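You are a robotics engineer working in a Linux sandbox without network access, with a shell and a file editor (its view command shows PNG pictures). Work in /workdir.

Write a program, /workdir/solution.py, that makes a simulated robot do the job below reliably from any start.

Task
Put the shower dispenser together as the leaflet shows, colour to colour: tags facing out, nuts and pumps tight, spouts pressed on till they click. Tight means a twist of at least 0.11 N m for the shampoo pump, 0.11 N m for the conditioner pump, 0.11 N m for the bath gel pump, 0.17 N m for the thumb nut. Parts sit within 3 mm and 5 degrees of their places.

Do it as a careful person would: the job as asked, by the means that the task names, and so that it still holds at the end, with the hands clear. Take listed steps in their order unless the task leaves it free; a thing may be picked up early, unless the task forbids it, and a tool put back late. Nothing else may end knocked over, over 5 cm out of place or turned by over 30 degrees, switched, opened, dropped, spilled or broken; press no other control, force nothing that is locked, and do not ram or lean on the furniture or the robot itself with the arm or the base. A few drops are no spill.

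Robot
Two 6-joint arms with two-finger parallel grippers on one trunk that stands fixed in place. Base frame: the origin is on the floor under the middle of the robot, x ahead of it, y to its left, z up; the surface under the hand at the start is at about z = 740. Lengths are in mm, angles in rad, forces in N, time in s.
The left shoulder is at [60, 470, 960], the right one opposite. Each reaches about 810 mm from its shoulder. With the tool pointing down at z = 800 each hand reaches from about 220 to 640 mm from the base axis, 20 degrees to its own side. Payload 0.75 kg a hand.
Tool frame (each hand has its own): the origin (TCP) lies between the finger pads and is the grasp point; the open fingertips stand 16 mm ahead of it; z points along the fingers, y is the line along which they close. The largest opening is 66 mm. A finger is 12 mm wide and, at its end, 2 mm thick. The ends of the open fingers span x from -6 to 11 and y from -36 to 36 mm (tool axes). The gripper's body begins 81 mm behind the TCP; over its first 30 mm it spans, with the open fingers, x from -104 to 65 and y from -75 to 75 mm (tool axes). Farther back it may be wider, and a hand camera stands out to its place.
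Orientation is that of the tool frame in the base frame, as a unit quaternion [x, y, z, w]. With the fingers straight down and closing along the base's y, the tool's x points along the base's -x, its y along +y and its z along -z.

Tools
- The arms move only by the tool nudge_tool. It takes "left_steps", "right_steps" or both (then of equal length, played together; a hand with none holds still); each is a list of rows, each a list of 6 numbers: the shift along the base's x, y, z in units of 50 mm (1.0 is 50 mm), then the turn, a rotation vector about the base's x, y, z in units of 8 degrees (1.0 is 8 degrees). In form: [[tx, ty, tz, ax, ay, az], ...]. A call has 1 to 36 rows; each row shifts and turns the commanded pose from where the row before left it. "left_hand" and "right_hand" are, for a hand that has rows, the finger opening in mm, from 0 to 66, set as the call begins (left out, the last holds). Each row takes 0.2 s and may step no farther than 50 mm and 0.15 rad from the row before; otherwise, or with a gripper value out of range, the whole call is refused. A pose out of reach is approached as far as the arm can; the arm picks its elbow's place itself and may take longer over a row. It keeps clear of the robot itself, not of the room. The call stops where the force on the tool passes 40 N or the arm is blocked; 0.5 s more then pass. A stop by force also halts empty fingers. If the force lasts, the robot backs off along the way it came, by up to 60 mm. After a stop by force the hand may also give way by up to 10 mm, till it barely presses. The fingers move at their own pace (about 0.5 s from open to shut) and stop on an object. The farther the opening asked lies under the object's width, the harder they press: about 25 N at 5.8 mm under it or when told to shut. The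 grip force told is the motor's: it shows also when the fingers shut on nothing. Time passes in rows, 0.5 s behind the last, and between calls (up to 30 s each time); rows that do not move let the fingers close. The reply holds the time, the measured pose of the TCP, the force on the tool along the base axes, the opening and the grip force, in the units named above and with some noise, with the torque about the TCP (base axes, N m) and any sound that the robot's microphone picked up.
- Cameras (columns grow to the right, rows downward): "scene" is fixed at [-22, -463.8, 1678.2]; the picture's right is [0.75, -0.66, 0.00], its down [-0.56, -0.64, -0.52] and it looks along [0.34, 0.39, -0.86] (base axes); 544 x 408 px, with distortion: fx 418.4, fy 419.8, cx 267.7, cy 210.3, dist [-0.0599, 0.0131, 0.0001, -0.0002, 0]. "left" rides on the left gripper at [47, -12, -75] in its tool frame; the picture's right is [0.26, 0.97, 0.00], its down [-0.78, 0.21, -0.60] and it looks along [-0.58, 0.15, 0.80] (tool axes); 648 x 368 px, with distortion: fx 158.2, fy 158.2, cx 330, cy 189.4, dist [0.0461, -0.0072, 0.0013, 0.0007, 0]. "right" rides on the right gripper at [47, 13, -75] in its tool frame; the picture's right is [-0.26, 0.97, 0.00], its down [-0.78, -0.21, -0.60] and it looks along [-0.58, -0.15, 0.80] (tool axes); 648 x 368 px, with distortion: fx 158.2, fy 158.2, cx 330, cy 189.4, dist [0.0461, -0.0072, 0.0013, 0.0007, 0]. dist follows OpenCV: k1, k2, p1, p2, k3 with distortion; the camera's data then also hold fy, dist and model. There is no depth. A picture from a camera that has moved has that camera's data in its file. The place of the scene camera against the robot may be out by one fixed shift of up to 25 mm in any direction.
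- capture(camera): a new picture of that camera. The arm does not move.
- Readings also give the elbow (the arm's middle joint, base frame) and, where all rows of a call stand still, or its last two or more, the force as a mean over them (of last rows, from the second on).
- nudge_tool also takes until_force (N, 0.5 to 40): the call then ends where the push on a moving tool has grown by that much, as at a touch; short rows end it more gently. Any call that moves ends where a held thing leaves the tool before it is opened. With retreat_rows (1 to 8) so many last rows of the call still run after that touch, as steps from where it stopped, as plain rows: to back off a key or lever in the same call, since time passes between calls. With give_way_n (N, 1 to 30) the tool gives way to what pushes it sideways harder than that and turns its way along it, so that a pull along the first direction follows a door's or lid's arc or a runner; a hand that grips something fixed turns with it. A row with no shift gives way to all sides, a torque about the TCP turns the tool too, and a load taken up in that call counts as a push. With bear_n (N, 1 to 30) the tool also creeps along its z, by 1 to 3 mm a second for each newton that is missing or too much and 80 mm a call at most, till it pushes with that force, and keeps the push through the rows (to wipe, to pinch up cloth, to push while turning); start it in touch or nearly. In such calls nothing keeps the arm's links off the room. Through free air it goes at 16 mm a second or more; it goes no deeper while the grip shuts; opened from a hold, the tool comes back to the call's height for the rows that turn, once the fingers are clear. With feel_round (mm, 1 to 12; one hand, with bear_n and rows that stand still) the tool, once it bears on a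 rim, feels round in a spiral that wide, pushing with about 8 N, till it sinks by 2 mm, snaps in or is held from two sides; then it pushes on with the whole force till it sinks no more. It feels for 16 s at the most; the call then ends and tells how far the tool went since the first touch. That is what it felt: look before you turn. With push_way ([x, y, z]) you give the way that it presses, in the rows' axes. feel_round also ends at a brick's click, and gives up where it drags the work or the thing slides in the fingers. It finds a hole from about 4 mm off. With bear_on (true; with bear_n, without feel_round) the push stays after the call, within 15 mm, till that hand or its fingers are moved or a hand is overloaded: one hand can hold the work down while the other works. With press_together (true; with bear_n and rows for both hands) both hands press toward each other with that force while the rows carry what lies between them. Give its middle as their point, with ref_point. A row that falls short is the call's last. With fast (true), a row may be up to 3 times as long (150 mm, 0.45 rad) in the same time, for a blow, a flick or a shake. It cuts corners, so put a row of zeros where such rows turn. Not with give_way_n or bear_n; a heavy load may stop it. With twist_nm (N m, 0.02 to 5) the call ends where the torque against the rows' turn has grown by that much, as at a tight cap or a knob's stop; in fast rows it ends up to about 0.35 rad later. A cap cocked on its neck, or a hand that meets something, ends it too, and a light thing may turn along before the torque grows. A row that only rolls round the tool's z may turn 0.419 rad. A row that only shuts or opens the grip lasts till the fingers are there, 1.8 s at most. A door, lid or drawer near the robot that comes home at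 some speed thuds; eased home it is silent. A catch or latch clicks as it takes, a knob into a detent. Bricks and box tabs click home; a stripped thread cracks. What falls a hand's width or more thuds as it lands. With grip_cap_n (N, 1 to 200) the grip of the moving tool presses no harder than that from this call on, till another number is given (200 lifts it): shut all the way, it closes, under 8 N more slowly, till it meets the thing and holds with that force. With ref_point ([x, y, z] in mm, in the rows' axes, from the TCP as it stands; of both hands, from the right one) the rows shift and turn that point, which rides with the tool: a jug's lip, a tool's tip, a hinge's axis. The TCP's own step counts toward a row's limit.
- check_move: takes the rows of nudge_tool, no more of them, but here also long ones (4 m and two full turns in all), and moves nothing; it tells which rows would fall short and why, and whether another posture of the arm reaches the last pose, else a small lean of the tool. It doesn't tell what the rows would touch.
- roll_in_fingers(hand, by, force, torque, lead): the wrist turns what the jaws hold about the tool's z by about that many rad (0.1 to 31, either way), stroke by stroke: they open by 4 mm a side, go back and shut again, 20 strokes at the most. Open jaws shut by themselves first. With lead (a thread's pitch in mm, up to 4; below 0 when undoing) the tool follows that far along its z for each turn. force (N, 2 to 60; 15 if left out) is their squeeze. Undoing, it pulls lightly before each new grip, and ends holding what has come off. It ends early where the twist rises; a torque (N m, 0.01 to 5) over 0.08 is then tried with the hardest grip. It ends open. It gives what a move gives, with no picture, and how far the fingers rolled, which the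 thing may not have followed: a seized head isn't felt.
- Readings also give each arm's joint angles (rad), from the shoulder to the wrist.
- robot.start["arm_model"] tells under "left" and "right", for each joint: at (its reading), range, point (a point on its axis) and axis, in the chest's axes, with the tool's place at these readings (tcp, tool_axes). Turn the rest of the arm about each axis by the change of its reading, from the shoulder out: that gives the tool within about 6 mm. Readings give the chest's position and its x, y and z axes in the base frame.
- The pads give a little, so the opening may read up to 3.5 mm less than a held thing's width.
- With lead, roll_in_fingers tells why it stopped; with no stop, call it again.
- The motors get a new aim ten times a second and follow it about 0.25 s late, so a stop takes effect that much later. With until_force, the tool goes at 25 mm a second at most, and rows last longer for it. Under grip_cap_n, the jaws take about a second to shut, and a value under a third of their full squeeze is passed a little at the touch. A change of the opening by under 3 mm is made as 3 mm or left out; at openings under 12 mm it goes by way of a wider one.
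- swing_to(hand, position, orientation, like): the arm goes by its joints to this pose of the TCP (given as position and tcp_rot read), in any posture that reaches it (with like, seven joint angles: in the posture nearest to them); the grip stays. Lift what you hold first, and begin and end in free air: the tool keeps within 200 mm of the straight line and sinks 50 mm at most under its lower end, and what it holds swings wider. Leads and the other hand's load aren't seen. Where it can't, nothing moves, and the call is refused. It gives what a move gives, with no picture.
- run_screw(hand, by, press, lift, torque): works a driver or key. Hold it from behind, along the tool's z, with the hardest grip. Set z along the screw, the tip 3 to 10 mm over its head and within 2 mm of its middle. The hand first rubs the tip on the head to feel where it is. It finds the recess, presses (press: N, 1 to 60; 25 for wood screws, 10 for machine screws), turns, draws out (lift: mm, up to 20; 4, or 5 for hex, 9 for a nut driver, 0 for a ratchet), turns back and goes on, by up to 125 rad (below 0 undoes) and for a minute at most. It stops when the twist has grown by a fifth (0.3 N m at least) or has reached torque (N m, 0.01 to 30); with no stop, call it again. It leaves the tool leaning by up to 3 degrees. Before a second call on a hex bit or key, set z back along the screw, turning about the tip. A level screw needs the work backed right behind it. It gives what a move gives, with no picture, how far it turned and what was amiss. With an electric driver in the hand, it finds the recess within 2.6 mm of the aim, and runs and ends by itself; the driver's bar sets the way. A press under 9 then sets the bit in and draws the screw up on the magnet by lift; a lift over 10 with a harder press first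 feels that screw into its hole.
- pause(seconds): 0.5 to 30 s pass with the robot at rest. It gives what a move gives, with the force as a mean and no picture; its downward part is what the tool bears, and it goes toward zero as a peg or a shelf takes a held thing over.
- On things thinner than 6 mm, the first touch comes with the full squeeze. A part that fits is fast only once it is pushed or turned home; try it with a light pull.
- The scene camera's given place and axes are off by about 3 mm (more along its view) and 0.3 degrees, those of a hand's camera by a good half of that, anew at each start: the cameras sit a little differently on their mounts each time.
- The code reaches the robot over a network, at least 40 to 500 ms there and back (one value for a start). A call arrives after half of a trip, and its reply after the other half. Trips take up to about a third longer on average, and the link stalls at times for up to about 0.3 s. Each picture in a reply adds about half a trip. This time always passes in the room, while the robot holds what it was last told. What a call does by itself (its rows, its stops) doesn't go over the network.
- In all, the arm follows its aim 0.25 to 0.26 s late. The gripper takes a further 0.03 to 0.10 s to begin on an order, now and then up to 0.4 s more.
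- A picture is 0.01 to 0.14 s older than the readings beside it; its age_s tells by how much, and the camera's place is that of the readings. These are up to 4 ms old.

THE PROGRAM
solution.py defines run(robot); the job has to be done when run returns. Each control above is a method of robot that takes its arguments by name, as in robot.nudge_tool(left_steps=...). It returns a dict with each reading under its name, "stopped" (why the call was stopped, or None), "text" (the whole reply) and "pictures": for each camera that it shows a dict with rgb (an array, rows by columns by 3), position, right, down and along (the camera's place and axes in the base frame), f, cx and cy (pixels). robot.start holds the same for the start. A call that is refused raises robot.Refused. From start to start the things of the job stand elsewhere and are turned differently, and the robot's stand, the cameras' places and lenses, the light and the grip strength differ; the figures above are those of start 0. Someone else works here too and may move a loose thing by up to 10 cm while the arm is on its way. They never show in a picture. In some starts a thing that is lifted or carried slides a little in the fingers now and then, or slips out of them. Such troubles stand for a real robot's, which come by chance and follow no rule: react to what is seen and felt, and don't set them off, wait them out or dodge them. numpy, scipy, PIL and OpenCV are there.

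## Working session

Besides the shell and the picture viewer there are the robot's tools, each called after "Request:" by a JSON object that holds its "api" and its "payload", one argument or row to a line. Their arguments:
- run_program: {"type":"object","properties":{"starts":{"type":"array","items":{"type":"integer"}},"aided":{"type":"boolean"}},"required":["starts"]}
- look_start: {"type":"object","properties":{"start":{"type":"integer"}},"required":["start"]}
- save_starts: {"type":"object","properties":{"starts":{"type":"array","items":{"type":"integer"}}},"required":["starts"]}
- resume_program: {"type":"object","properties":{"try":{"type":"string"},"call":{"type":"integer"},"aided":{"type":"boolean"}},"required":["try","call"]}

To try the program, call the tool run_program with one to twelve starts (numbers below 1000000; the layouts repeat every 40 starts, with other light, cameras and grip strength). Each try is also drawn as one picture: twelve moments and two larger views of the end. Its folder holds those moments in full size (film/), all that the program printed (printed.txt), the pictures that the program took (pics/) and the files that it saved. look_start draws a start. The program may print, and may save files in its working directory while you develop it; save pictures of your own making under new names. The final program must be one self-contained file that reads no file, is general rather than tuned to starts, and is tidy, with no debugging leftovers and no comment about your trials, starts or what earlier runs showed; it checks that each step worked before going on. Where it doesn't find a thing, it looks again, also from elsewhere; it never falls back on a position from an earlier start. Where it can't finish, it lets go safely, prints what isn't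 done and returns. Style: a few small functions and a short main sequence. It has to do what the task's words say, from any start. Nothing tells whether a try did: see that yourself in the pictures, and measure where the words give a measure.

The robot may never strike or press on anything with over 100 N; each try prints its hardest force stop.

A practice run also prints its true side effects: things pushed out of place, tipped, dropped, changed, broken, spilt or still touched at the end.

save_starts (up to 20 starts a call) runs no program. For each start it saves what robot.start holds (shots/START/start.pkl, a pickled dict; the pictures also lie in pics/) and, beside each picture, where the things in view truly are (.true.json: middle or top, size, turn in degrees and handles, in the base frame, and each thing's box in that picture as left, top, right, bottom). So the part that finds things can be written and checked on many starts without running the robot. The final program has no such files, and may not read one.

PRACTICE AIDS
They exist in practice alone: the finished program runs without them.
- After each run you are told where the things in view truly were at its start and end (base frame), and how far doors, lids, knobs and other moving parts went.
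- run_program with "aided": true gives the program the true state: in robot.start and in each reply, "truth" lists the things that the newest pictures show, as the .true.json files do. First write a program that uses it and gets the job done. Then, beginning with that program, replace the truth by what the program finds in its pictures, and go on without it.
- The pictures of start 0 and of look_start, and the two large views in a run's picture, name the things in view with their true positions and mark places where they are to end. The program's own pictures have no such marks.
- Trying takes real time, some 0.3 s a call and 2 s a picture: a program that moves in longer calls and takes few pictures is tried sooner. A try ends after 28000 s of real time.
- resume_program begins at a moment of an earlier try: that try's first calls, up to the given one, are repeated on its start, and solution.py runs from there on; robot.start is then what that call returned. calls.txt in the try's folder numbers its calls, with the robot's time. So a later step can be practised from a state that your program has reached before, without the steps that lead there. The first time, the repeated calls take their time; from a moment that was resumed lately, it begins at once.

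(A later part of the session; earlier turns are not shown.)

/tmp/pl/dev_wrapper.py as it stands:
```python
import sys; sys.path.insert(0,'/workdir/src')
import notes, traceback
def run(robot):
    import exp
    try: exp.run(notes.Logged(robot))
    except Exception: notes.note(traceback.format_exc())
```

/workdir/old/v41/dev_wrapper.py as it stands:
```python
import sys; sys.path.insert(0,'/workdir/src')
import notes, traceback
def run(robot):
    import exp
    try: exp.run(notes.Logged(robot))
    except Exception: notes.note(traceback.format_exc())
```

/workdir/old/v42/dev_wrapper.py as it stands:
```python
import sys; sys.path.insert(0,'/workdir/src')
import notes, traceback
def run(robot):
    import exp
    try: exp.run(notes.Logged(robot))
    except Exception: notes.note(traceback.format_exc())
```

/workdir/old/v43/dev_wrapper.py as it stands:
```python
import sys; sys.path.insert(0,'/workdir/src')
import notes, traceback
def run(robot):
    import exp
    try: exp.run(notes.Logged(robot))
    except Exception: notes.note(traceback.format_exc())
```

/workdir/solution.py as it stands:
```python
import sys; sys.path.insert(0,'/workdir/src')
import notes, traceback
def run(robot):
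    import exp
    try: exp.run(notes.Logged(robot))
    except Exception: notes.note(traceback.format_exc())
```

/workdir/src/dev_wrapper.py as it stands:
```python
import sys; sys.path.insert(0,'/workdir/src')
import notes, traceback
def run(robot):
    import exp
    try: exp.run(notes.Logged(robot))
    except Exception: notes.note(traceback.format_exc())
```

```bash
cd /workdir; sed -n 1,290p src/g_job.py
```

```text
from f_bench import *  # DEV
from notes import compare, checkpoint  # DEV

# ---------------------------------------------------------------- close looks


def around(pose, reach):
    x, y = pose[:2, 3]
    return x - reach, x + reach, y - reach, y + reach


def locate(bench, picture, thing):
    """Bring the pose of a loose thing up to date from a close picture; it becomes None if the thing is gone."""
    view, old = bench.view(picture, thing), thing.pose
    fits = [fit_on_table([view], thing, old, 5)]
    if fits[0].share < 0.75:
        found = Finder([picture], [inv(view[1])], around(old, 24)).scan(thing, shift(*-old[:2, 3], -TABLE) @ old, 3)
        fits += [fit_on_table([view], thing, pose, 5) for _, pose in found]
    fit = max(fits, key=Fit.worth)
    note('locate', thing.name, fit.share, fit.count, gap(old, fit.pose) / UNITS, compare(bench, thing, fit.pose))  # DEV
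    thing.last_seen, thing.pose = old, thing.turned_like(fit.pose, old) if fit.share > 0.5 else None
    if thing.pose is None:
        thing.not_at.append(old)
        find_things(bench, [picture], [thing], around(old, 130))


def search(bench, thing):
    """Look for a thing round where it was last seen, then all over the table, then from lower down."""
    def look_round(spot, reach):
        arm = min(bench.arms, key=lambda arm: norm(spot[:3, 3] - SHOULDER[arm.side]))
        way, pictures = bearing(arm, spot[:, 3]), []
        for aside in (0, 0.8, -0.8):
            if thing.pose is None:
                eye = np.r_[spot[:2, 3], TABLE] + apply(turn(2, way + aside), (-60, 0, 175))
                pictures += look_from(bench, stances(arm, eye, way + aside))
                find_things(bench, pictures, [thing] * (len(pictures) > 1), around(spot, reach))
    if thing.last_seen is not None:
        look_round(thing.last_seen, 170)
    if thing.pose is None:
        take_stock(bench)
    for x, y in product((300, 550), (-400, -150, 150, 400)):
        look_round(on_table(x, y, 0), 170)
    if thing.pose is None:
        raise Trouble(f"the {thing.name} is not to be seen")


def ink(picture, pose, low, high):
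    """How dark the darkest line is between two heights on the front of a tag at a pose in the camera's frame."""
    face = np.stack(np.meshgrid(np.arange(-14, 15), -2, np.arange(low - 7, high + 8), indexing="ij"), -1)[:, 0]
    light = np.log(sample(picture.rgb, picture.pixels(apply(pose, face))).sum(2) + 20.0).mean(0)
    return max(min(light[k - 7:k].max(), light[k:k + 8].max()) - light[k] for k in range(7, len(light) - 7))


def read_tag(bench, tag):
    """Find out which face of a tag bears the print, looking first at the likelier one, and flip its pose to suit."""
    front = np.array([-1, 0, 0]) if tag.last_seen is None else -tag.pose[:3, 1]
    tag.pose = max((tag.pose @ spin for spin in spins(2)), key=lambda pose: -pose[:3, 1] @ (front + 2 * UP))
    for side in (-1, 1):
        for picture in look_at(bench, apply(tag.pose, tag.model.centre), side * tag.pose[:3, 1]):
            locate(bench, picture, tag)
            if tag.pose is None:
                return
            frame, lying = inv(bench.calibration.camera(picture)), abs(tag.pose[2, 1]) > 0.7
            facing = [tag.pose @ flip for flip in tag.flips if inv(frame @ tag.pose @ flip)[1, 3] < 0]
            pose = max(facing, key=lambda pose: pose[2, 2] * (not lying) + ink(picture, frame @ pose, 25, 29) - ink(picture, frame @ pose, 5, 9))
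            note('ink', side, ink(picture, frame @ pose, 14, 22))  # DEV
            printed = ink(picture, frame @ pose, 14, 22) > 0.08
            if printed or lying:
                tag.pose = pose if printed else pose @ turn(2, np.pi)
                return


def study_grip(bench, arm):
    """Measure how the held thing sits in the fingers; gives the picture."""
    picture, thing = arm.look(), arm.held
    view = [(picture, inv(bench.calibration.mount(arm)), None)]
    fit = Fit(view, thing.model, arm.in_hand, [1.2, 0.3, 0.4, 0.008, 0.008 + thing.swing / 10, 0.015], about=PADS)
    for swing in sorted({0, thing.swing}):
        if fit.share < 0.7 and not isinstance(thing, Nut):
            guesses = [shift(*-slid * arm.tool()[2, :3]) @ PADS @ turn(1, swung) @ inv(PADS) @ arm.in_hand
                       for slid, swung in product((0, 4.5), {0, swing, -swing})]
            fits = [Fit(view, thing.model, guess, [2, 0.3, 0.6, 0.008, 0.008 + swing, 0.015], (8, 6, 4, 3, 2), PADS) for guess in guesses]
            fit = max([fit, *fits], key=lambda other: other.worth() + 0.12 * (other is fit))
    if isinstance(thing, Spout):
        fit = max((Fit(view, thing.model, fit.pose @ turn(2, yaw), [0.3, 0.3, 0.2, 0.004, 0.004, 0.1]) for yaw in (0, 0.16, -0.16)), key=Fit.worth)
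    note('in hand', thing.name, fit.share, fit.count, six_of(inv(PADS) @ fit.pose @ inv(arm.in_hand) @ PADS) / UNITS)  # DEV
    if fit.share > 0.45:
        arm.in_hand = thing.turned_like(fit.pose, arm.in_hand)
    picture.screens.append((thing.model, view[0][1] @ arm.in_hand))
    return picture


def check_seat(bench, part):
    """Make sure by a picture that a part sits where it has been put."""
    def seated(picture):
        watch_holder(bench, picture)
        view = bench.view(picture, part)
        fit = Fit([view], part.model, part.pose, [1.5, 1.5, 1 + part.thread / 2, 0.02, 0.02, 0.04])
        miss = six_of(inv(part.pose) @ part.turned_like(fit.pose, part.pose))
        note('seat', part.name, fit.share, fit.count, miss / UNITS, compare(bench, part, part.pose))  # DEV
        return fit.share > 0.4 and norm(miss[:3]) < 4.5 + part.thread / 2 and norm(miss[3:]) < 6 * DEG

    if not any(seated(arm.look()) for arm in bench.arms if not arm.parked):
        normals = -bench.holder.pose[:3, 1], UP, bench.holder.pose[:3, 1]
        if not any(seated(picture) for normal in normals for picture in look_at(bench, apply(part.pose, part.model.points[0]), normal)):
            part.last_seen, part.pose, part.seat = part.pose, None, None
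            raise Trouble(f"the {part.name} does not sit right")


# ---------------------------------------------------------------- handling


def above(hold):
    return hold.arm.joints(shift(*hold.way) @ hold.pose @ hold.grip)


def choose(bench, thing, plan):
    """The first of the ways to move a thing, as plan(room, holds) gives them, for which the arm finds its routes."""
    room = bench.room(thing)
    holds = [Hold(0, arm, inv(arm.in_hand), arm.opening + 1.5) for arm in bench.arms if arm.held is thing]
    options = list(plan(room, holds or list(takes(room, all_holds(bench.arms, thing), thing, thing.pose))))
    for tries, put in product((0, 400), options):
        arm, start = put.arm, put.arm.q if holds else above(put.then)
        if route(room, arm, start, above(put), put.width, thing, inv(put.grip), tries):
            if holds or route(bench.room(), arm, arm.q, start, min(66, put.width + WIDE), tries=tries):
                note('chose', thing.name, arm.side, put.cost, put.width, put.pose[:3, 3], leaning(put.pose @ put.grip) / 1.2 / DEG, tries)  # DEV
                return put
    raise OutOfReach(f"no hand can move the {thing.name}")


def approach(bench, thing, plan):
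    """Bring a hand over a thing till a close picture shows it there; gives how to take it and where to put it."""
    for _ in range(5):
        if thing.pose is None:
            search(bench, thing)
        if isinstance(thing, Tag):
            read_tag(bench, thing)
        if thing.pose is None:
            continue
        lay_bare(bench, thing)
        put = choose(bench, thing, plan)
        travel(bench, put.arm, above(put.then), min(66, put.width + WIDE))
        locate(bench, put.arm.look(), thing)
        for hold in takes(bench.room(thing), [put.then], thing, thing.pose) if thing.pose is not None else ():
            if norm(gap(hold.pose @ hold.grip, put.then.pose @ put.grip) * [1, 1, 1, 50, 50, 50]) < 12:
                return hold, put
    raise Trouble(f"the {thing.name} does not stay where it is seen")


def grasp(hold):
    arm, tool = hold.arm, hold.pose @ hold.grip
    arm.go(shift(*hold.way * 0.7) @ tool)
    arm.go(shift(*unit(hold.way) * 3) @ tool, 15)
    arm.settle(tool, 1.0)
    arm.jaws(0)
    note('grasp', hold.width, arm.opening, arm.grip, six_of(inv(tool) @ arm.tool()) / UNITS)  # DEV
    if not max(0.8, hold.width - 4.5) < arm.opening < hold.width + 3:
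        raise Trouble("the fingers did not shut as they should")


def pick_up(bench, thing, hold):
    arm = hold.arm
    grasp(hold)
    x, _, z = (inv(arm.tool()) @ hold.pose @ hold.grip)[:3, 3]
    arm.hold(thing, shift(x, 0, z) @ inv(hold.grip))
    thing.pose = None
    arm.go(shift(*hold.way) @ hold.pose @ hold.grip, 12)
    study_grip(bench, arm)


def height_over(arm, tool):
    return (arm.tool() @ PADS - tool @ PADS)[2, 3]


def sink(arm, tool, floor):
    """Lower the held part step by step, till it is down to a height over a pose or sinks no more; gives its height."""
    before, height = np.inf, height_over(arm, tool)
    while floor < height < before - 1:
        arm.go(shift(z=height - 3) @ tool, 3, 2)
        before, height = height, height_over(arm, tool)
    note('sink', gap(tool, arm.tool()) / UNITS)  # DEV
    return height


def gauge(arm, tool, ledge):
    """Touch the stud with the nut off its middle; gives the tool pose at the height that this shows to be right."""
    beside = shift(*6 * tool[:2, 1]) @ tool
    arm.go(shift(z=ledge + 9) @ beside, 15)
    arm.settle(shift(z=ledge + 8) @ beside)
    height = sink(arm, beside, ledge - 9)
    if abs(height - ledge) > 8:
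        raise Trouble(f"the {arm.held.name} does not meet its stud")
    arm.go(shift(z=height + 7) @ beside, 5)
    return shift(z=height - ledge) @ tool


def pass_ledge(arm, tool, ledge):
    """Lower the held part into an opening, feeling round for it if the part catches."""
    part, floor = arm.held, max(0, ledge - 30)
    arm.go(shift(z=ledge + 6) @ tool, 15)
    arm.settle(shift(z=ledge + 5.5) @ tool, 0.7)
    arm.go(shift(z=ledge - 2) @ tool, 3, 0)
    height = sink(arm, tool, floor - 5)
    for size, rock in ((0.7, 0), (1, 0.7), (1.3, 2.5), (0.7, 1.5), (1.7, 0), (0, 0)):
        if height < -4:
            break
        if height < min(floor + 7, ledge - 2) and (floor or norm(gap(tool, arm.tool())[:2]) < 7):
            return
        if size:
            arm.rake(shift(z=height_over(arm, tool) - 0.5) @ tool, size * part.feel, rock / part.model.corners[:, 0].max())
            dropped = height_over(arm, tool) < height - 1.5
            note('raked', size, gap(tool, arm.tool()) / UNITS)  # DEV
            height = sink(arm, shift(*gap(tool, arm.tool())[:2] * dropped) @ tool, floor - 5)
    if not (isinstance(part, Pump) and height < ledge + 7 < 20):
        raise Trouble(f"the {part.name} does not go in")


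def press_home(bench, arm, goal):
    """Turn a spout to the front and press till it clicks; from then on it must not be twisted, or its pump comes loose."""
    for _ in range(2):
        study_grip(bench, arm)
        pose = arm.tool() @ arm.in_hand
        note('yaw', yaw_of(inv(pose) @ goal) / DEG)  # DEV
        if abs(yaw_of(inv(pose) @ goal)) < 1.5 * DEG:
            break
        arm.go(pose @ turn(2, yaw_of(inv(pose) @ goal)) @ inv(arm.in_hand), 5, 1.5)
    tool = shift(z=-2) @ arm.tool()
    for push in (9, 13, 17, 22, 28):
        if "snap" not in arm.sounds:
            arm.follow(arm.path([tool] * 2), -push * UP)
            note('press', push, gap(tool, arm.tool()) / UNITS, arm.reply[arm.side + '_wrist_force'], arm.sounds)  # DEV
    arm.relax()
    if "snap" not in arm.sounds:
        raise Trouble(f"the {arm.held.name} does not click")


def release(arm):
    thing, rise = arm.held, way_up(arm.held, arm.tool() @ arm.in_hand, inv(arm.in_hand))
    thing.pose = arm.tool() @ arm.in_hand
    arm.hold(None)
    arm.jaws(min(66, arm.opening + 1.5 + NARROW))
    arm.go(shift(*rise) @ arm.tool(), 15)


def put_in(bench, arm, goal):
    """Put the held part on the holder and let go of it once it is down."""
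    part, seat = arm.held, inv(bench.calibration.holder()) @ goal
    travel(bench, arm, arm.joints(shift(*way_up(part, goal, inv(arm.in_hand), part.ledges)) @ goal @ inv(arm.in_hand)))
    check_holder(bench, study_grip(bench, arm))
    note('hover', compare(bench, part, arm.tool() @ arm.in_hand))  # DEV
    tool, arm.sounds = bench.calibration.holder() @ seat @ inv(arm.in_hand), ""
    for ledge in part.ledges:
        pass_ledge(arm, gauge(arm, tool, ledge) if isinstance(part, Nut) else tool, ledge)
    if isinstance(part, Spout):
        press_home(bench, arm, bench.calibration.holder() @ seat)
    part.seat, part.turned = seat, 0.0
    release(arm)
    note('placed', compare(bench, part, bench.calibration.holder() @ seat))  # DEV


def put_down(bench, arm, spot):
    """Set the held thing down on the table."""
    tool = shift(z=-SET_DOWN) @ spot @ inv(arm.in_hand)
    travel(bench, arm, arm.joints(shift(*way_up(arm.held, spot, inv(arm.in_hand))) @ tool))
    arm.go(shift(z=7) @ tool, 15)
    arm.go(shift(z=-2) @ tool, 3, 2)
    note('set down', gap(tool, arm.tool()) / UNITS)  # DEV
    release(arm)


def stroke(arm, axis, grip, first, last, part, slowly):
    """Grip a part anew and turn it, fast while it is far from the thread's end; tells whether the twist stopped it."""
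    arm.swing(axis, grip, arm.angle_round(axis, grip, first, last), first, 0.4)
    arm.settle(axis @ turn(2, first) @ grip, 1.8)
    arm.jaws(0)
    if abs(arm.opening + 1 - part.hold[1]) > 3.5:
        raise Moved(f"the {part.name} is not between the fingers")
    span, step = (0.9, 0.04) if slowly else (first - last, 0.4) if part.turned + first - last < part.whole_turn() - 1.2 else (5, 0.14)
    try:
        arm.swing(shift(z=-1.5) @ axis, grip, first, max(last, first - span), step, twist_nm=part.twists[slowly])
    except Stopped:
        if "torque" not in arm.reply["stopped"]:
            raise
    turned, tight = first - arm.angle_round(axis, grip, first, last), bool(arm.reply["stopped"])
    note('stroke', turned, tight, arm.opening, gap(axis @ turn(2, first - turned) @ grip, arm.tool())[:5] / UNITS[:5], arm.reply[arm.side + '_moment'], arm.sounds)  # DEV
    part.turned += max(turned, 0.1)
    arm.jaws(part.hold[1] + NARROW)
    return tight
```

```bash
cd /workdir; sed -n 291,540p src/g_job.py
```

```text
def screw_tight(bench, part):
    """Run a part down its thread till the twist grows, then tighten it slowly."""
    worth, *choice = best_stroke(bench.room(part), bench.arms, part, bench.calibration.holder() @ part.place)
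    if not worth:
        raise OutOfReach(f"no hand can turn the {part.name}")
    arm, grip, first, last = choice
    note('screw', arm.side, leaning(grip) / 1.2 / DEG, first - last)  # DEV
    travel(bench, arm, arm.joints(shift(z=40) @ bench.calibration.holder() @ part.place @ turn(2, first) @ grip), part.hold[1] + NARROW)
    check_holder(bench, arm.look())
    arm.go(shift(z=part.thread) @ bench.calibration.holder() @ part.place @ turn(2, first) @ grip, 12)
    strokes = stops = 0
    while stops < 2 or stops < 5 and part.turned < part.whole_turn() - 2:
        part.seat = shift(z=0.6 * part.thread * max(0, 1 - part.turned / part.whole_turn())) @ part.place
        tight = stroke(arm, bench.calibration.holder() @ part.seat, grip, first, last, part, stops > 0)
        strokes, stops = strokes + 1, (stops + 1) * tight
        if part.turned > 1.3 * part.whole_turn() + 8:
            raise Trouble(f"the {part.name} does not get tight")
        if strokes % 3 == 0:
            check_holder(bench, arm.look(), 1.5)
    note('screwed', part.turned / 2 / np.pi, compare(bench, part, bench.calibration.holder() @ part.place))  # DEV
    part.seat = part.place
    arm.go(shift(z=45) @ arm.tool(), 15)


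def fetch(bench, part, plan):
    """Get a part into a hand; gives where to put it."""
    if any(arm.held is part for arm in bench.arms):
        return choose(bench, part, plan)
    hold, put = approach(bench, part, plan)
    pick_up(bench, part, hold)
    return put


def bring(bench, part):
    """Take a part to its place on the holder, if need be by way of the table."""
    def goal():
        return bench.calibration.holder() @ part.place @ shift(z=part.thread)

    for _ in range(4):
        put = fetch(bench, part, lambda room, holds: transfers(room, bench.arms, holds, part, goal()))
        if norm(gap(put.pose, goal())[:3]) < 1:
            return put_in(bench, put.arm, put.pose)
        put_down(bench, put.arm, put.pose)
    raise Trouble(f"the {part.name} cannot be brought to its place")


# ---------------------------------------------------------------- making room


def move_aside(bench, part, way=()):
    """Put a part where it is easy to take and not in the holder's way."""
    def plan(room, holds):
        later = Room(room.poses + [(Dispenser, pose) for pose in (bench.holder.pose, *way[::-3])])
        return set_downs(later, holds, part, usual_holds(bench.arms, part), (380, 0.8 * SHOULDER[holds[0].arm.side][1])) if holds else []

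    put = fetch(bench, part, plan)
    put_down(bench, put.arm, put.pose)


def drag(bench, thing, hold, way):
    """Slide the holder or the pump stand over the table, pulling as hard as it takes."""
    arm, pull = hold.arm, np.zeros(3)
    note('drag', thing.name, arm.side, hold.grip[:3, 3], gap(way[0], way[-1]) / UNITS)  # DEV
    travel(bench, arm, above(hold), min(66, hold.width + WIDE))
    if thing is bench.holder:
        check_holder(bench, arm.look())
    grasp(hold)
    for pose in way[1:] + way[-1:] * 4:
        if norm(gap(arm.tool(), way[-1] @ hold.grip)[:2]) > 4:
            arm.follow(arm.path(line(arm.tool(), pose @ hold.grip, 6)), pull)
            pull += 0.12 * gap(arm.tool(), pose @ hold.grip)[:3] * [1, 1, 0]
            pull *= min(1, 14 / norm(pull))
            note('pull', pull, gap(arm.tool(), pose @ hold.grip) / UNITS)  # DEV
    arm.relax()
    arm.hold(thing, inv(hold.grip))
    release(arm)
    if thing is bench.holder:
        bench.calibration.loosen_holder(0, thing.pose)
        find_holder_again(bench)


def pull_holder(bench, hold, way):
    for part in in_the_way(bench.loose_parts(), way):
        move_aside(bench, part, way)
    drag(bench, bench.holder, hold, way)


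def blockers(bench, part):
    """The things that have to make way before a part can be taken."""
    others = sorted(bench.known(part), key=lambda thing: (isinstance(thing, (Holder, PumpStand)), norm(gap(thing.pose, part.pose)[:2])))[::-1]
    if take_cost(bench.arms, bench.room(part).poses, part) < AWKWARD:
        return []
    movable = [thing for thing in others if isinstance(thing, PumpStand) or thing in bench.loose_parts() or (thing,) == bench.built()]
    stay, found = [(thing, thing.pose) for thing in others if thing not in movable], []
    limit = max(AWKWARD, take_cost(bench.arms, stay, part) + 6)
    for thing in movable:
        if norm(gap(thing.pose, part.pose)[:2]) > 300 or take_cost(bench.arms, [*stay, (thing, thing.pose)], part) < limit:
            stay.append((thing, thing.pose))
        else:
            found.append(thing)
    return found[::-1]


def clear_away(bench, thing, part):
    """Move a thing that keeps the hands from a part."""
    if thing is bench.stand:
        thing.first_pose = thing.pose if thing.first_pose is None else thing.first_pose
        for _, hold, way in stand_shifts(bench.room(), bench.arms, thing, part)[:1]:
            drag(bench, thing, hold, way)
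    elif thing is bench.holder:
        fixed = [(other, other.pose) for other in bench.known() if isinstance(other, Fixture)]
        options = islice(pulls(bench.room(), bench.arms, thing, bench.loose_parts()), 40)
        options = [(cost + take_cost(bench.arms, [*fixed, (thing, way[-1])], part), hold, way) for cost, hold, way in options if not in_the_way([part], way)]
        for _, hold, way in sorted(options, key=itemgetter(0))[:1]:
            pull_holder(bench, hold, way)
    else:
        move_aside(bench, thing)


def lay_bare(bench, part):
    """Move away whatever keeps the hands from a part, as far as that can be done."""
    bench.waiting.append(part)
    for thing in blockers(bench, part):
        note('blocked', part.name, 'by', thing.name)  # DEV
        if thing not in bench.waiting:
            with suppress(OutOfReach):
                clear_away(bench, thing, part)
    bench.waiting.pop()


def make_room(bench):
    """Draw the holder within easy reach, and fetch the parts that lie on it or that it would hide once it is full."""
    if bench.built() != (bench.holder,): return  # DEV
    for _ in range(4):
        best = next(pulls(bench.room(), bench.arms, bench.holder, bench.loose_parts()), [np.inf])
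        note('remoteness', remoteness(bench.holder.pose, bench.loose_parts()), best[0])  # DEV
        if best[0] > remoteness(bench.holder.pose, bench.loose_parts()):
            break
        pull_holder(bench, *best[1:])
    for part in bench.loose_parts():
        later = [(thing, thing.pose) for thing in bench.known() if isinstance(thing, Fixture) and not isinstance(thing, PumpStand)]
        hidden = isinstance(part, (Nut, Pump, Spout)) and take_cost(bench.arms, [*later, (Dispenser, bench.holder.pose)], part) > AWKWARD
        if hidden or in_the_way([part], [bench.holder.pose]):
            note('early', part.name, hidden)  # DEV
            with suppress(OutOfReach):
                move_aside(bench, part)


def put_stand_back(bench):
    stand, first = bench.stand, bench.stand.first_pose
    if first is not None and norm(gap(stand.pose, first)[:2]) > 38:
        near = [pose for pose in line(stand.pose, first, 8) if norm(gap(pose, first)[:2]) < 36]
        for hold, way in slides(bench.room(), bench.arms, stand, near[::-1]):
            return drag(bench, stand, hold, way)
        raise OutOfReach("no hand can put the pump stand back")


# ---------------------------------------------------------------- the job


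def back_off(bench):
    """After a trouble: note what has left the fingers, and take the working hand out, upward or along the fingers."""
    for arm in bench.arms:
        if not arm.parked:
            if arm.held is not None and ("left the tool" in str(arm.reply["stopped"]) or arm.opening < max(0.8, arm.held_width - 8)):
                arm.held.last_seen = arm.tool() @ arm.in_hand
                arm.hold(None)
            if arm.held is None:
                arm.jaws(min(66, arm.opening + NARROW))
            room, tool = bench.room(), arm.tool()
            rise = (45 if arm.held is None else max(arm.held.ledges) + 25) - max(0, tool[2, 3] - TABLE - 150)
            paths = [arm.path([shift(*way * k) @ tool for k in np.arange(0, max(1, rise), 8)]) for way in (UP, 0.2 * UP - tool[:3, 2])]
            free = [min(room.clearance(arm, q, arm.opening) for q in path[len(path) // 2:]) for path in paths]
            arm.follow(paths[int(free[0] < min(2, free[1]))])


def persist(bench, work, *what):
    """Do a piece of work, and after a trouble try it again from where things stand."""
    for attempts_left in range(5, -1, -1):
        try:
            return work(bench, *what)
        except Trouble as trouble:
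            note('TROUBLE', trouble)  # DEV
            checkpoint(bench, None)  # DEV
            bench.waiting.clear()
            back_off(bench)
            if not attempts_left:
                raise
            if isinstance(trouble, Moved):
                find_holder_again(bench)


def install(bench, part):
    if part.seat is None:
        bring(bench, part)
    if not isinstance(part, Spout):
        check_seat(bench, part)
    if part.thread:
        screw_tight(bench, part)
    part.done = True


def next_part(bench, step):
    """Of a step's parts that are left, one that lies free and belongs farthest from the hand on its side."""
    def urgency(part):
        if part.pose is None:
            return 0
        shoulder = SHOULDER["left" if part.pose[1, 3] > 0 else "right"]
        return norm((bench.holder.pose @ part.place)[:3, 3] - shoulder) - 200 * covered(bench.room(part).poses, part)
    return max((part for part in step if not part.done), key=urgency, default=None)


def assemble(bench):
    checkpoint(bench, bench.holder)  # DEV
    with suppress(OutOfReach):
        persist(bench, make_room)
    for step in bench.steps:
        while part := next_part(bench, step):
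            checkpoint(bench, part)  # DEV
            persist(bench, install, part)
    persist(bench, put_stand_back)


def let_go(bench, arm):
    """Set down what a hand still holds, and take the hand away."""
    if arm.held is not None:
        move_aside(bench, arm.held)
    park(bench, arm)


def run(robot):
    bench = Bench(robot)
    try:
        get_bearings(bench)
        assemble(bench)
    except Trouble as trouble:
        print(f"Stopped: {trouble}. Not done:", ", ".join(part.name for step in bench.steps for part in step if not part.done))
    for arm in bench.arms:
        try:
            let_go(bench, arm)
        except Trouble as trouble:
            print(f"The {arm.side} hand is not clear: {trouble}.")
```

```bash
cd /workdir; cat src/build.py; python3 src/build.py /workdir/solution.py; wc solution.py; python3 -c "import solution"; grep -n "note(\|checkpoint\|compare" solution.py | head; cat src/t_nut.py; cat src/notes.py
```

```text
import re,sys,glob
out=[]
for f in sorted(glob.glob('/workdir/src/[a-h]_*.py')):
    out+= [l for l in open(f).read().split('\n') if not l.rstrip().endswith('# DEV')]+['']
s='\n'.join(out)
s=re.sub(r'\n{4,}','\n\n\n',s).rstrip()+'\n'
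open(sys.argv[1] if len(sys.argv)>1 else '/workdir/src/final.py','w').write(s)
compile(s,'x','exec');print(len(s.split('\n')),'lines')
2076 lines
 2075 13224 99494 solution.py
from data import *
from show import mont,draw
import glob
def cases(kind):
    for f in sorted(glob.glob('/workdir/runs/04*/grips.pkl')):
        run,s=f.split('/')[-2].split('_start');P=notes.pics(notes.load(run,s));h=open(f,'rb')
        try:
            while 1:
                o=pickle.load(h)
                if kind in o['name']:
                    p=Picture(notes.pic(P[o['pic']]));p.screens=[(fingers(round(o['opening'])),inv(o['mount']))];o['s']=s
                    T=[t for t in tl(P[o['pic']]['truth']) if t['name']==o['name']];o['t']=min(T,key=lambda t:norm(t['centre']-o['tool'][:3,3])) if T else None
                    yield p,o
        except EOFError: pass
RINGS=lathe([(r,11.6) for r in (2,4.8,7.5,10.3,13.4)],sides=30)
def ring_score(p,poses):
    poses=np.array(poses).transpose(0,2,1)
    c=np.log(sample(smoothed(p)[0],p.pixels(RINGS@poses[:,:3,:3]+poses[:,3:,:3]))+15).reshape(len(poses),5,-1,3)
    c=c*3-2*c.mean(-1,keepdims=True)
    return np.minimum(norm(np.diff(c,axis=1),axis=-1),0.8).mean(2)@[1,-1,-1,1]
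def nut_fit(p,o):
    frame,pose=inv(o['mount']),o['prior']
    for sx,sy,sa in((1,.6,.1),(.3,.2,.04)):
        G=[shift(x*sx,y*sy)@PADS@turn(1,a*sa)@inv(PADS)@pose for x,y,a in product(range(-6,7),(-1,0,1),range(-3,4))]
        sc=ring_score(p,[frame@g for g in G])-[0.3*norm(gap(g,o['prior'])[3:])**2 for g in G];pose=G[sc.argmax()]
    return pose,sc.max()
if __name__=='__main__':
    ims=[];labs=[];M=Nut('n').model
    for p,o in cases('nut'):
        pose,sc=nut_fit(p,o);frame=inv(o['mount']);im=draw(p,[],4,.6)
        for q,col in((o['post'],(0,0,255)),(pose,(0,255,0))):
            for u,v in(p.pixels(apply(frame@q,lathe([(11.9,11.6),(3.4,11.6)],sides=30)))+.5)*4: cv2.circle(im,(int(u),int(v)),0,col,1)
        u,v=(p.pixels(apply(frame@pose,[[0,0,9]]))[0]*4).astype(int);ims.append(cv2.resize(im[v-115:v+115,u-115:u+115],(190,190),interpolation=cv2.INTER_AREA) if 0 else im[v-100:v+100,u-100:u+100]);g=gap(o['prior']@shift(z=11.6),pose@shift(z=11.6))/UNITS
        labs.append(f"{o['s']}:{o['pic']} {sc:.1f} {g[0]:.0f} {g[4]:.0f}/{o['t'] and o['t']['tilt']}")
    mont(ims,8,'/workdir/view/a.png',1,True,labs)
import numpy as np,time
np.set_printoptions(precision=2,suppress=True,linewidth=200)
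STATE=dict(f=None,t=0,n=0,pic=-1)
def note(*a):
    s=' '.join(f'{x:.2f}' if isinstance(x,(float,np.floating)) else str(x) for x in a)
    if STATE['f']: print(f"[{STATE['n']} t{STATE['t']:.0f} p{STATE['pic']}]",s,file=STATE['f'],flush=True)
    else: print(s)
import pickle
class Logged:
    """wraps the robot; every call and its reply go to log.pkl"""
    def __init__(s,robot):
        s._r=robot;s.start=robot.start;s.Refused=robot.Refused;s.f=open('log.pkl','wb');STATE['f']=open('notes.txt','w');s.truth={}
        s._keep('start',{},robot.start)
    def _keep(s,name,kw,r):
        import cv2
        STATE['t']=r.get('time',STATE['t'])
        if name=='capture': STATE['pic']+=1
        out={k:v for k,v in r.items() if k not in('pictures','arm_model')}
        if name=='capture': out['pictures']={c:{**p,'rgb':cv2.imencode('.png',p['rgb'],[cv2.IMWRITE_PNG_COMPRESSION,1])[1]} for c,p in r['pictures'].items()}
        pickle.dump(dict(name=name,kw=kw,r=out,n=STATE['n'],extra=STATE.pop('extra',None)),s.f);s.f.flush()
        s.last=r
    def __getattr__(s,name):
        def call(**kw):
            r=getattr(s._r,name)(**kw);STATE['n']+=1;s._keep(name,kw,r);return r
        return call
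def load(run,start=None):
    import glob,cv2
    f=open(glob.glob(f'/workdir/runs/{int(run):03d}_start{"*" if start is None else start}/log.pkl')[0],'rb');L=[]
    try:
        while 1: L.append(pickle.load(f))
    except Exception: pass
    return L
def pics(L):
    out=[];r=None
    for l in L:
        if 'time' in l['r'] and 'left_position' in l['r']: r=l['r']
        if l['name']=='capture': c=l['kw']['camera'];out.append(dict(cam=c,raw=l['r']['pictures'][c],r=r,truth=l['r'].get('truth'),n=l['n'],extra=l['extra']))
    return out
def pic(s):
    import cv2
    return {**s['raw'],'rgb':cv2.imdecode(s['raw']['rgb'],1)}
OFF={'holder':(0,0,69),'refill':(0,0,69),'tag':(0,0,17),'plate':(0,0,3),'nut':(0,0,6),'pump':(0,0,-37),'spout':(0,-13,10)}
def compare(bench,thing,pose):
    """truth minus estimate, in the holder's frame"""
    from a_kin import apply,on_table,inv,DEG,yaw_of
    T=bench.robot.last.get('truth');T=T['things'] if isinstance(T,dict) else (T or [])
    for t in T:
        if t['name']=='dispenser holder': STATE['H']=on_table(*t['centre'][:2],t['yaw']*DEG)
    c=[t for t in T if t['name']==thing.name]
    if not c or 'H' not in STATE: return ''
    L=inv(bench.calibration.holder())@pose;e=apply(L,OFF[thing.name.split()[-1]]);t=min(c,key=lambda t:np.linalg.norm(apply(inv(STATE['H']),t['centre'])-e))
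    return f"TRUE {(apply(inv(STATE['H']),t['centre'])-e).round(1)} yaw {(t['yaw']-(yaw_of(STATE['H'])+yaw_of(L))/DEG+180)%360-180:.0f} tilt {t['tilt']}"
def checkpoint(bench,part):
    r=bench.robot;bench.robot=None
    for a in bench.arms: a.robot=None
    pickle.dump((bench,STATE.get('H')),open(f"{'ck' if part else 'tk'}_{STATE['n']}.pkl",'wb'));bench.robot=r
    for a in bench.arms: a.robot=r
    if part: note('=====',part.name,'real',round(time.time()-T0))
T0=time.time()
def where(robot,name):
    from a_kin import apply,inv
    T=robot.last.get('truth');T=T['things'] if isinstance(T,dict) else (T or [])
    return ' '.join(f"<{apply(inv(STATE['H']),t['centre']).round()} t{t['tilt']}>" for t in T if t['name']==name)
```

Request:
{"api": "run_program", "payload": {
  "starts": [100,101]
}}

```text
start 100: the program ran to its end; ended at 1386 s after 769 calls; force stops 0; side effects: none; picture: runs/044_start100/film.png
truly, at the start (base frame, mm): dispenser holder middle [379.0, 42.0, 809.0], turned 30.0 degrees; shampoo refill middle [603.0, 452.0, 809.0], turned -63.0 degrees; shampoo tag middle [365.0, 386.0, 762.0], turned -91.0 degrees; conditioner refill middle [473.0, 446.0, 809.0], turned -89.0 degrees; conditioner tag middle [363.0, 230.0, 762.0], turned -91.0 degrees; bath gel refill middle [522.0, 211.0, 809.0], turned 63.0 degrees; bath gel tag middle [364.0, 308.0, 762.0], turned -91.0 degrees; lock plate middle [280.0, 369.0, 755.0], turned -84.0 degrees; shampoo pump middle [248.0, -189.0, 751.0], turned 36.0 degrees; shampoo spout middle [600.0, -382.0, 750.0], turned -166.0 degrees; conditioner pump middle [452.0, -101.0, 751.0], turned 103.0 degrees; conditioner spout middle [313.0, -152.0, 750.0], turned -81.0 degrees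; bath gel pump middle [533.0, -106.0, 751.0], turned 164.0 degrees; bath gel spout middle [404.0, -433.0, 750.0], turned 122.0 degrees; thumb nut middle [334.0, -382.0, 746.0], turned 38.0 degrees; thumb nut middle [378.0, -247.0, 746.0], turned 70.0 degrees
truly, at the end (base frame, mm): dispenser holder middle [381.0, 44.0, 809.0], turned 31.0 degrees; shampoo refill middle [314.0, 10.0, 817.0], turned -59.0 degrees; shampoo tag middle [341.0, -33.0, 765.0], turned 31.0 degrees; conditioner refill middle [378.0, 49.0, 817.0], turned -60.0 degrees; conditioner tag middle [404.0, 4.0, 765.0], turned 31.0 degrees; bath gel refill middle [442.0, 86.0, 817.0], turned 121.0 degrees; bath gel tag middle [468.0, 43.0, 765.0], turned 31.0 degrees; lock plate middle [378.0, 48.0, 864.0], turned 31.0 degrees; shampoo pump middle [314.0, 10.0, 835.0], turned -163.0 degrees; shampoo spout middle [321.0, -1.0, 908.0], turned 30.0 degrees; conditioner pump middle [378.0, 49.0, 835.0], turned -150.0 degrees; conditioner spout middle [385.0, 38.0, 908.0], turned 30.0 degrees; bath gel pump middle [442.0, 86.0, 835.0], turned 120.0 degrees; thumb nut middle [488.0, 114.0, 873.0], turned -125.0 degrees; thumb nut middle [268.0, -17.0, 873.0], turned -139.0 degrees; plate rest middle [280.0, 369.0, 746.0], turned -84.0 degrees

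start 101: the program ran to its end; ended at 952 s after 529 calls; force stops 0; side effects: none; picture: runs/044_start101/film.png
truly, at the start (base frame, mm): dispenser holder middle [417.0, -26.0, 809.0], turned -89.0 degrees; shampoo refill middle [592.0, 219.0, 809.0], turned 177.0 degrees; shampoo tag middle [365.0, 380.0, 762.0], turned -88.0 degrees; conditioner refill middle [447.0, 204.0, 809.0], turned 71.0 degrees; conditioner tag middle [370.0, 224.0, 762.0], turned -88.0 degrees; bath gel refill middle [566.0, 59.0, 809.0], turned 153.0 degrees; bath gel tag middle [368.0, 302.0, 762.0], turned -88.0 degrees; lock plate middle [282.0, 269.0, 755.0], turned -92.0 degrees; shampoo pump middle [258.0, -166.0, 751.0], turned 170.0 degrees; shampoo spout middle [297.0, 56.0, 750.0], turned 162.0 degrees; conditioner pump middle [472.0, -341.0, 753.0], turned 70.0 degrees; conditioner spout middle [351.0, -232.0, 750.0], turned -58.0 degrees; bath gel pump middle [537.0, -80.0, 751.0], turned 159.0 degrees; bath gel spout middle [262.0, -326.0, 750.0], turned 131.0 degrees; thumb nut middle [456.0, -497.0, 746.0], turned -67.0 degrees; thumb nut middle [527.0, -314.0, 746.0], turned 172.0 degrees
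truly, at the end (base frame, mm): dispenser holder middle [402.0, 11.0, 809.0], turned -108.0 degrees; shampoo refill middle [429.0, 82.0, 817.0], turned 72.0 degrees; shampoo tag middle [381.0, 98.0, 765.0], turned -108.0 degrees; conditioner refill middle [406.0, 10.0, 817.0], turned 72.0 degrees; conditioner tag middle [357.0, 25.0, 765.0], turned -108.0 degrees; bath gel refill middle [383.0, -62.0, 817.0], turned 72.0 degrees; bath gel tag middle [335.0, -46.0, 765.0], turned -108.0 degrees; lock plate middle [408.0, 10.0, 864.0], turned 72.0 degrees; shampoo pump middle [429.0, 82.0, 835.0], turned 110.0 degrees; shampoo spout middle [297.0, 56.0, 750.0], turned 162.0 degrees; conditioner pump middle [334.0, 115.0, 751.0], turned 166.0 degrees; conditioner spout middle [351.0, -232.0, 750.0], turned -58.0 degrees; bath gel pump middle [537.0, -80.0, 751.0], turned 159.0 degrees; bath gel spout middle [262.0, -326.0, 750.0], turned 131.0 degrees; thumb nut middle [446.0, 132.0, 873.0], turned 173.0 degrees; thumb nut middle [368.0, -112.0, 873.0], turned 171.0 degrees
Stopped: the left arm was stopped: stopped in row 9 (left hand): the held thing left the tool; the commanded pose is now the measured one. Not done: conditioner pump, bath gel pump, shampoo spout, conditioner spout, bath gel spout
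```

View /workdir/runs/044_start100/film.png

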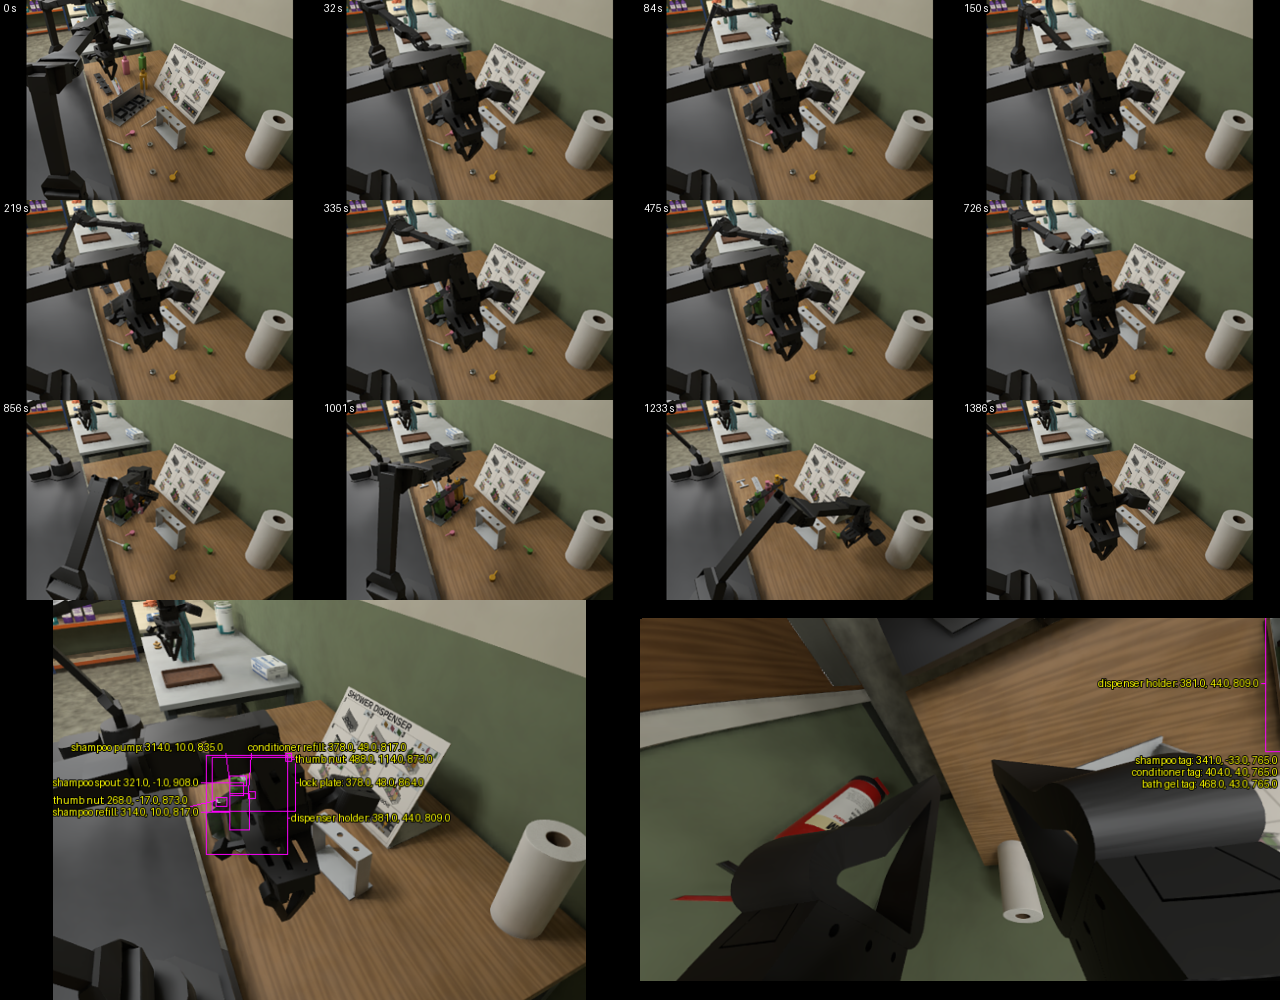

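```bash
cd /workdir; cp solution.py old/solution_v44.py; cp src/dev_wrapper.py solution.py; ls runs/044_start101 runs/044_start101/pics | head -30; ls runs/044_start101/pics | wc -l; cat runs/044_start100/printed.txt; tail -150 runs/044_start101/calls.txt | cut -c1-200
```

```text
runs/044_start101:
calls.txt
film
film.png
pics
printed.txt
solution.py

runs/044_start101/pics:
000_left.json
000_left.png
000_right.json
000_right.png
000_scene.json
000_scene.png
004_scene.json
004_scene.png
007_left.json
007_left.png
010_left.json
010_left.png
012_left.json
012_left.png
015_left.json
015_left.png
017_left.json
017_left.png
020_left.json
020_left.png
024_right.json
190
380 645.5 s nudge_tool
381 646.6 s nudge_tool
382 650.5 s nudge_tool
383 651.5 s nudge_tool
384 651.7 s capture
385 655.8 s nudge_tool
386 656.9 s nudge_tool
387 664.7 s nudge_tool
388 665.8 s nudge_tool
389 669.5 s nudge_tool
390 670.5 s nudge_tool
391 671.7 s nudge_tool
392 673.4 s nudge_tool
393 674.3 s nudge_tool
394 675.3 s nudge_tool
395 676.6 s nudge_tool
396 677.8 s nudge_tool
397 678.0 s capture
398 680.0 s nudge_tool
399 687.1 s nudge_tool
400 687.3 s capture
401 688.5 s nudge_tool
402 690.0 s nudge_tool
403 691.0 s nudge_tool
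404 692.1 s nudge_tool
405 694.0 s nudge_tool
406 694.1 s capture
407 699.5 s nudge_tool
408 699.6 s capture
409 701.1 s nudge_tool
410 702.2 s nudge_tool
411 703.2 s nudge_tool
412 704.7 s nudge_tool
413 706.0 s nudge_tool
414 707.2 s nudge_tool
415 708.5 s nudge_tool
416 709.8 s nudge_tool
417 711.0 s nudge_tool
418 712.3 s nudge_tool
419 714.0 s nudge_tool
420 715.0 s nudge_tool
421 716.1 s nudge_tool
422 717.6 s nudge_tool
423 718.8 s nudge_tool
424 725.9 s nudge_tool
425 727.2 s nudge_tool
426 728.3 s nudge_tool
427 730.1 s nudge_tool
428 730.3 s capture
429 736.4 s nudge_tool
430 740.3 s nudge_tool
431 740.5 s capture
432 742.2 s nudge_tool
433 743.1 s nudge_tool
434 744.2 s nudge_tool
435 748.0 s nudge_tool
436 749.1 s nudge_tool
437 753.0 s nudge_tool
438 754.0 s nudge_tool
439 755.1 s nudge_tool
440 756.7 s nudge_tool
441 760.6 s nudge_tool
442 761.7 s nudge_tool
443 765.7 s nudge_tool
444 766.8 s nudge_tool
445 769.9 s nudge_tool
446 771.1 s nudge_tool
447 771.3 s capture
448 773.4 s nudge_tool
449 774.5 s nudge_tool
450 776.0 s nudge_tool
451 777.2 s nudge_tool
452 778.9 s nudge_tool
453 784.6 s nudge_tool
454 788.0 s nudge_tool
455 788.1 s capture
456 789.3 s nudge_tool
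457 790.7 s nudge_tool
458 791.8 s nudge_tool
459 792.9 s nudge_tool
460 794.4 s nudge_tool
461 796.3 s nudge_tool
462 796.5 s capture
463 801.9 s nudge_tool
464 802.0 s capture
465 804.1 s nudge_tool
466 805.2 s nudge_tool
467 806.2 s nudge_tool
468 807.3 s nudge_tool
469 808.4 s nudge_tool
470 809.6 s nudge_tool
471 810.9 s nudge_tool
472 812.4 s nudge_tool
473 813.6 s nudge_tool
474 820.7 s nudge_tool
475 821.9 s nudge_tool
476 829.0 s nudge_tool
477 830.3 s nudge_tool
478 831.5 s nudge_tool
479 832.8 s nudge_tool
480 834.7 s nudge_tool
481 835.7 s nudge_tool
482 836.8 s nudge_tool
483 837.9 s nudge_tool
484 839.0 s nudge_tool
485 840.5 s nudge_tool
486 841.9 s nudge_tool
487 849.0 s nudge_tool
488 850.5 s nudge_tool
489 857.5 s nudge_tool
490 859.0 s nudge_tool
491 866.1 s nudge_tool
492 867.7 s nudge_tool
493 874.8 s nudge_tool
494 876.3 s nudge_tool
495 883.3 s nudge_tool
496 885.0 s nudge_tool
497 886.1 s nudge_tool
498 887.9 s nudge_tool
499 888.1 s capture
500 891.0 s nudge_tool
501 891.2 s capture
502 893.6 s nudge_tool
503 893.8 s capture
504 899.1 s nudge_tool
505 899.3 s capture
506 900.7 s nudge_tool
507 901.8 s nudge_tool
508 907.0 s nudge_tool
509 911.1 s nudge_tool
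510 911.2 s capture
511 913.7 s nudge_tool
512 913.9 s capture
513 918.3 s nudge_tool
514 918.5 s capture
515 919.6 s nudge_tool
516 921.3 s nudge_tool
517 922.4 s nudge_tool
518 923.4 s nudge_tool
519 924.5 s nudge_tool
520 926.8 s nudge_tool
521 926.9 s capture
522 933.0 s nudge_tool
523 935.9 s nudge_tool
524 943.4 s nudge_tool
525 944.9 s nudge_tool
526 946.5 s nudge_tool
527 947.6 s nudge_tool
528 949.2 s nudge_tool
529 952.1 s nudge_tool
```

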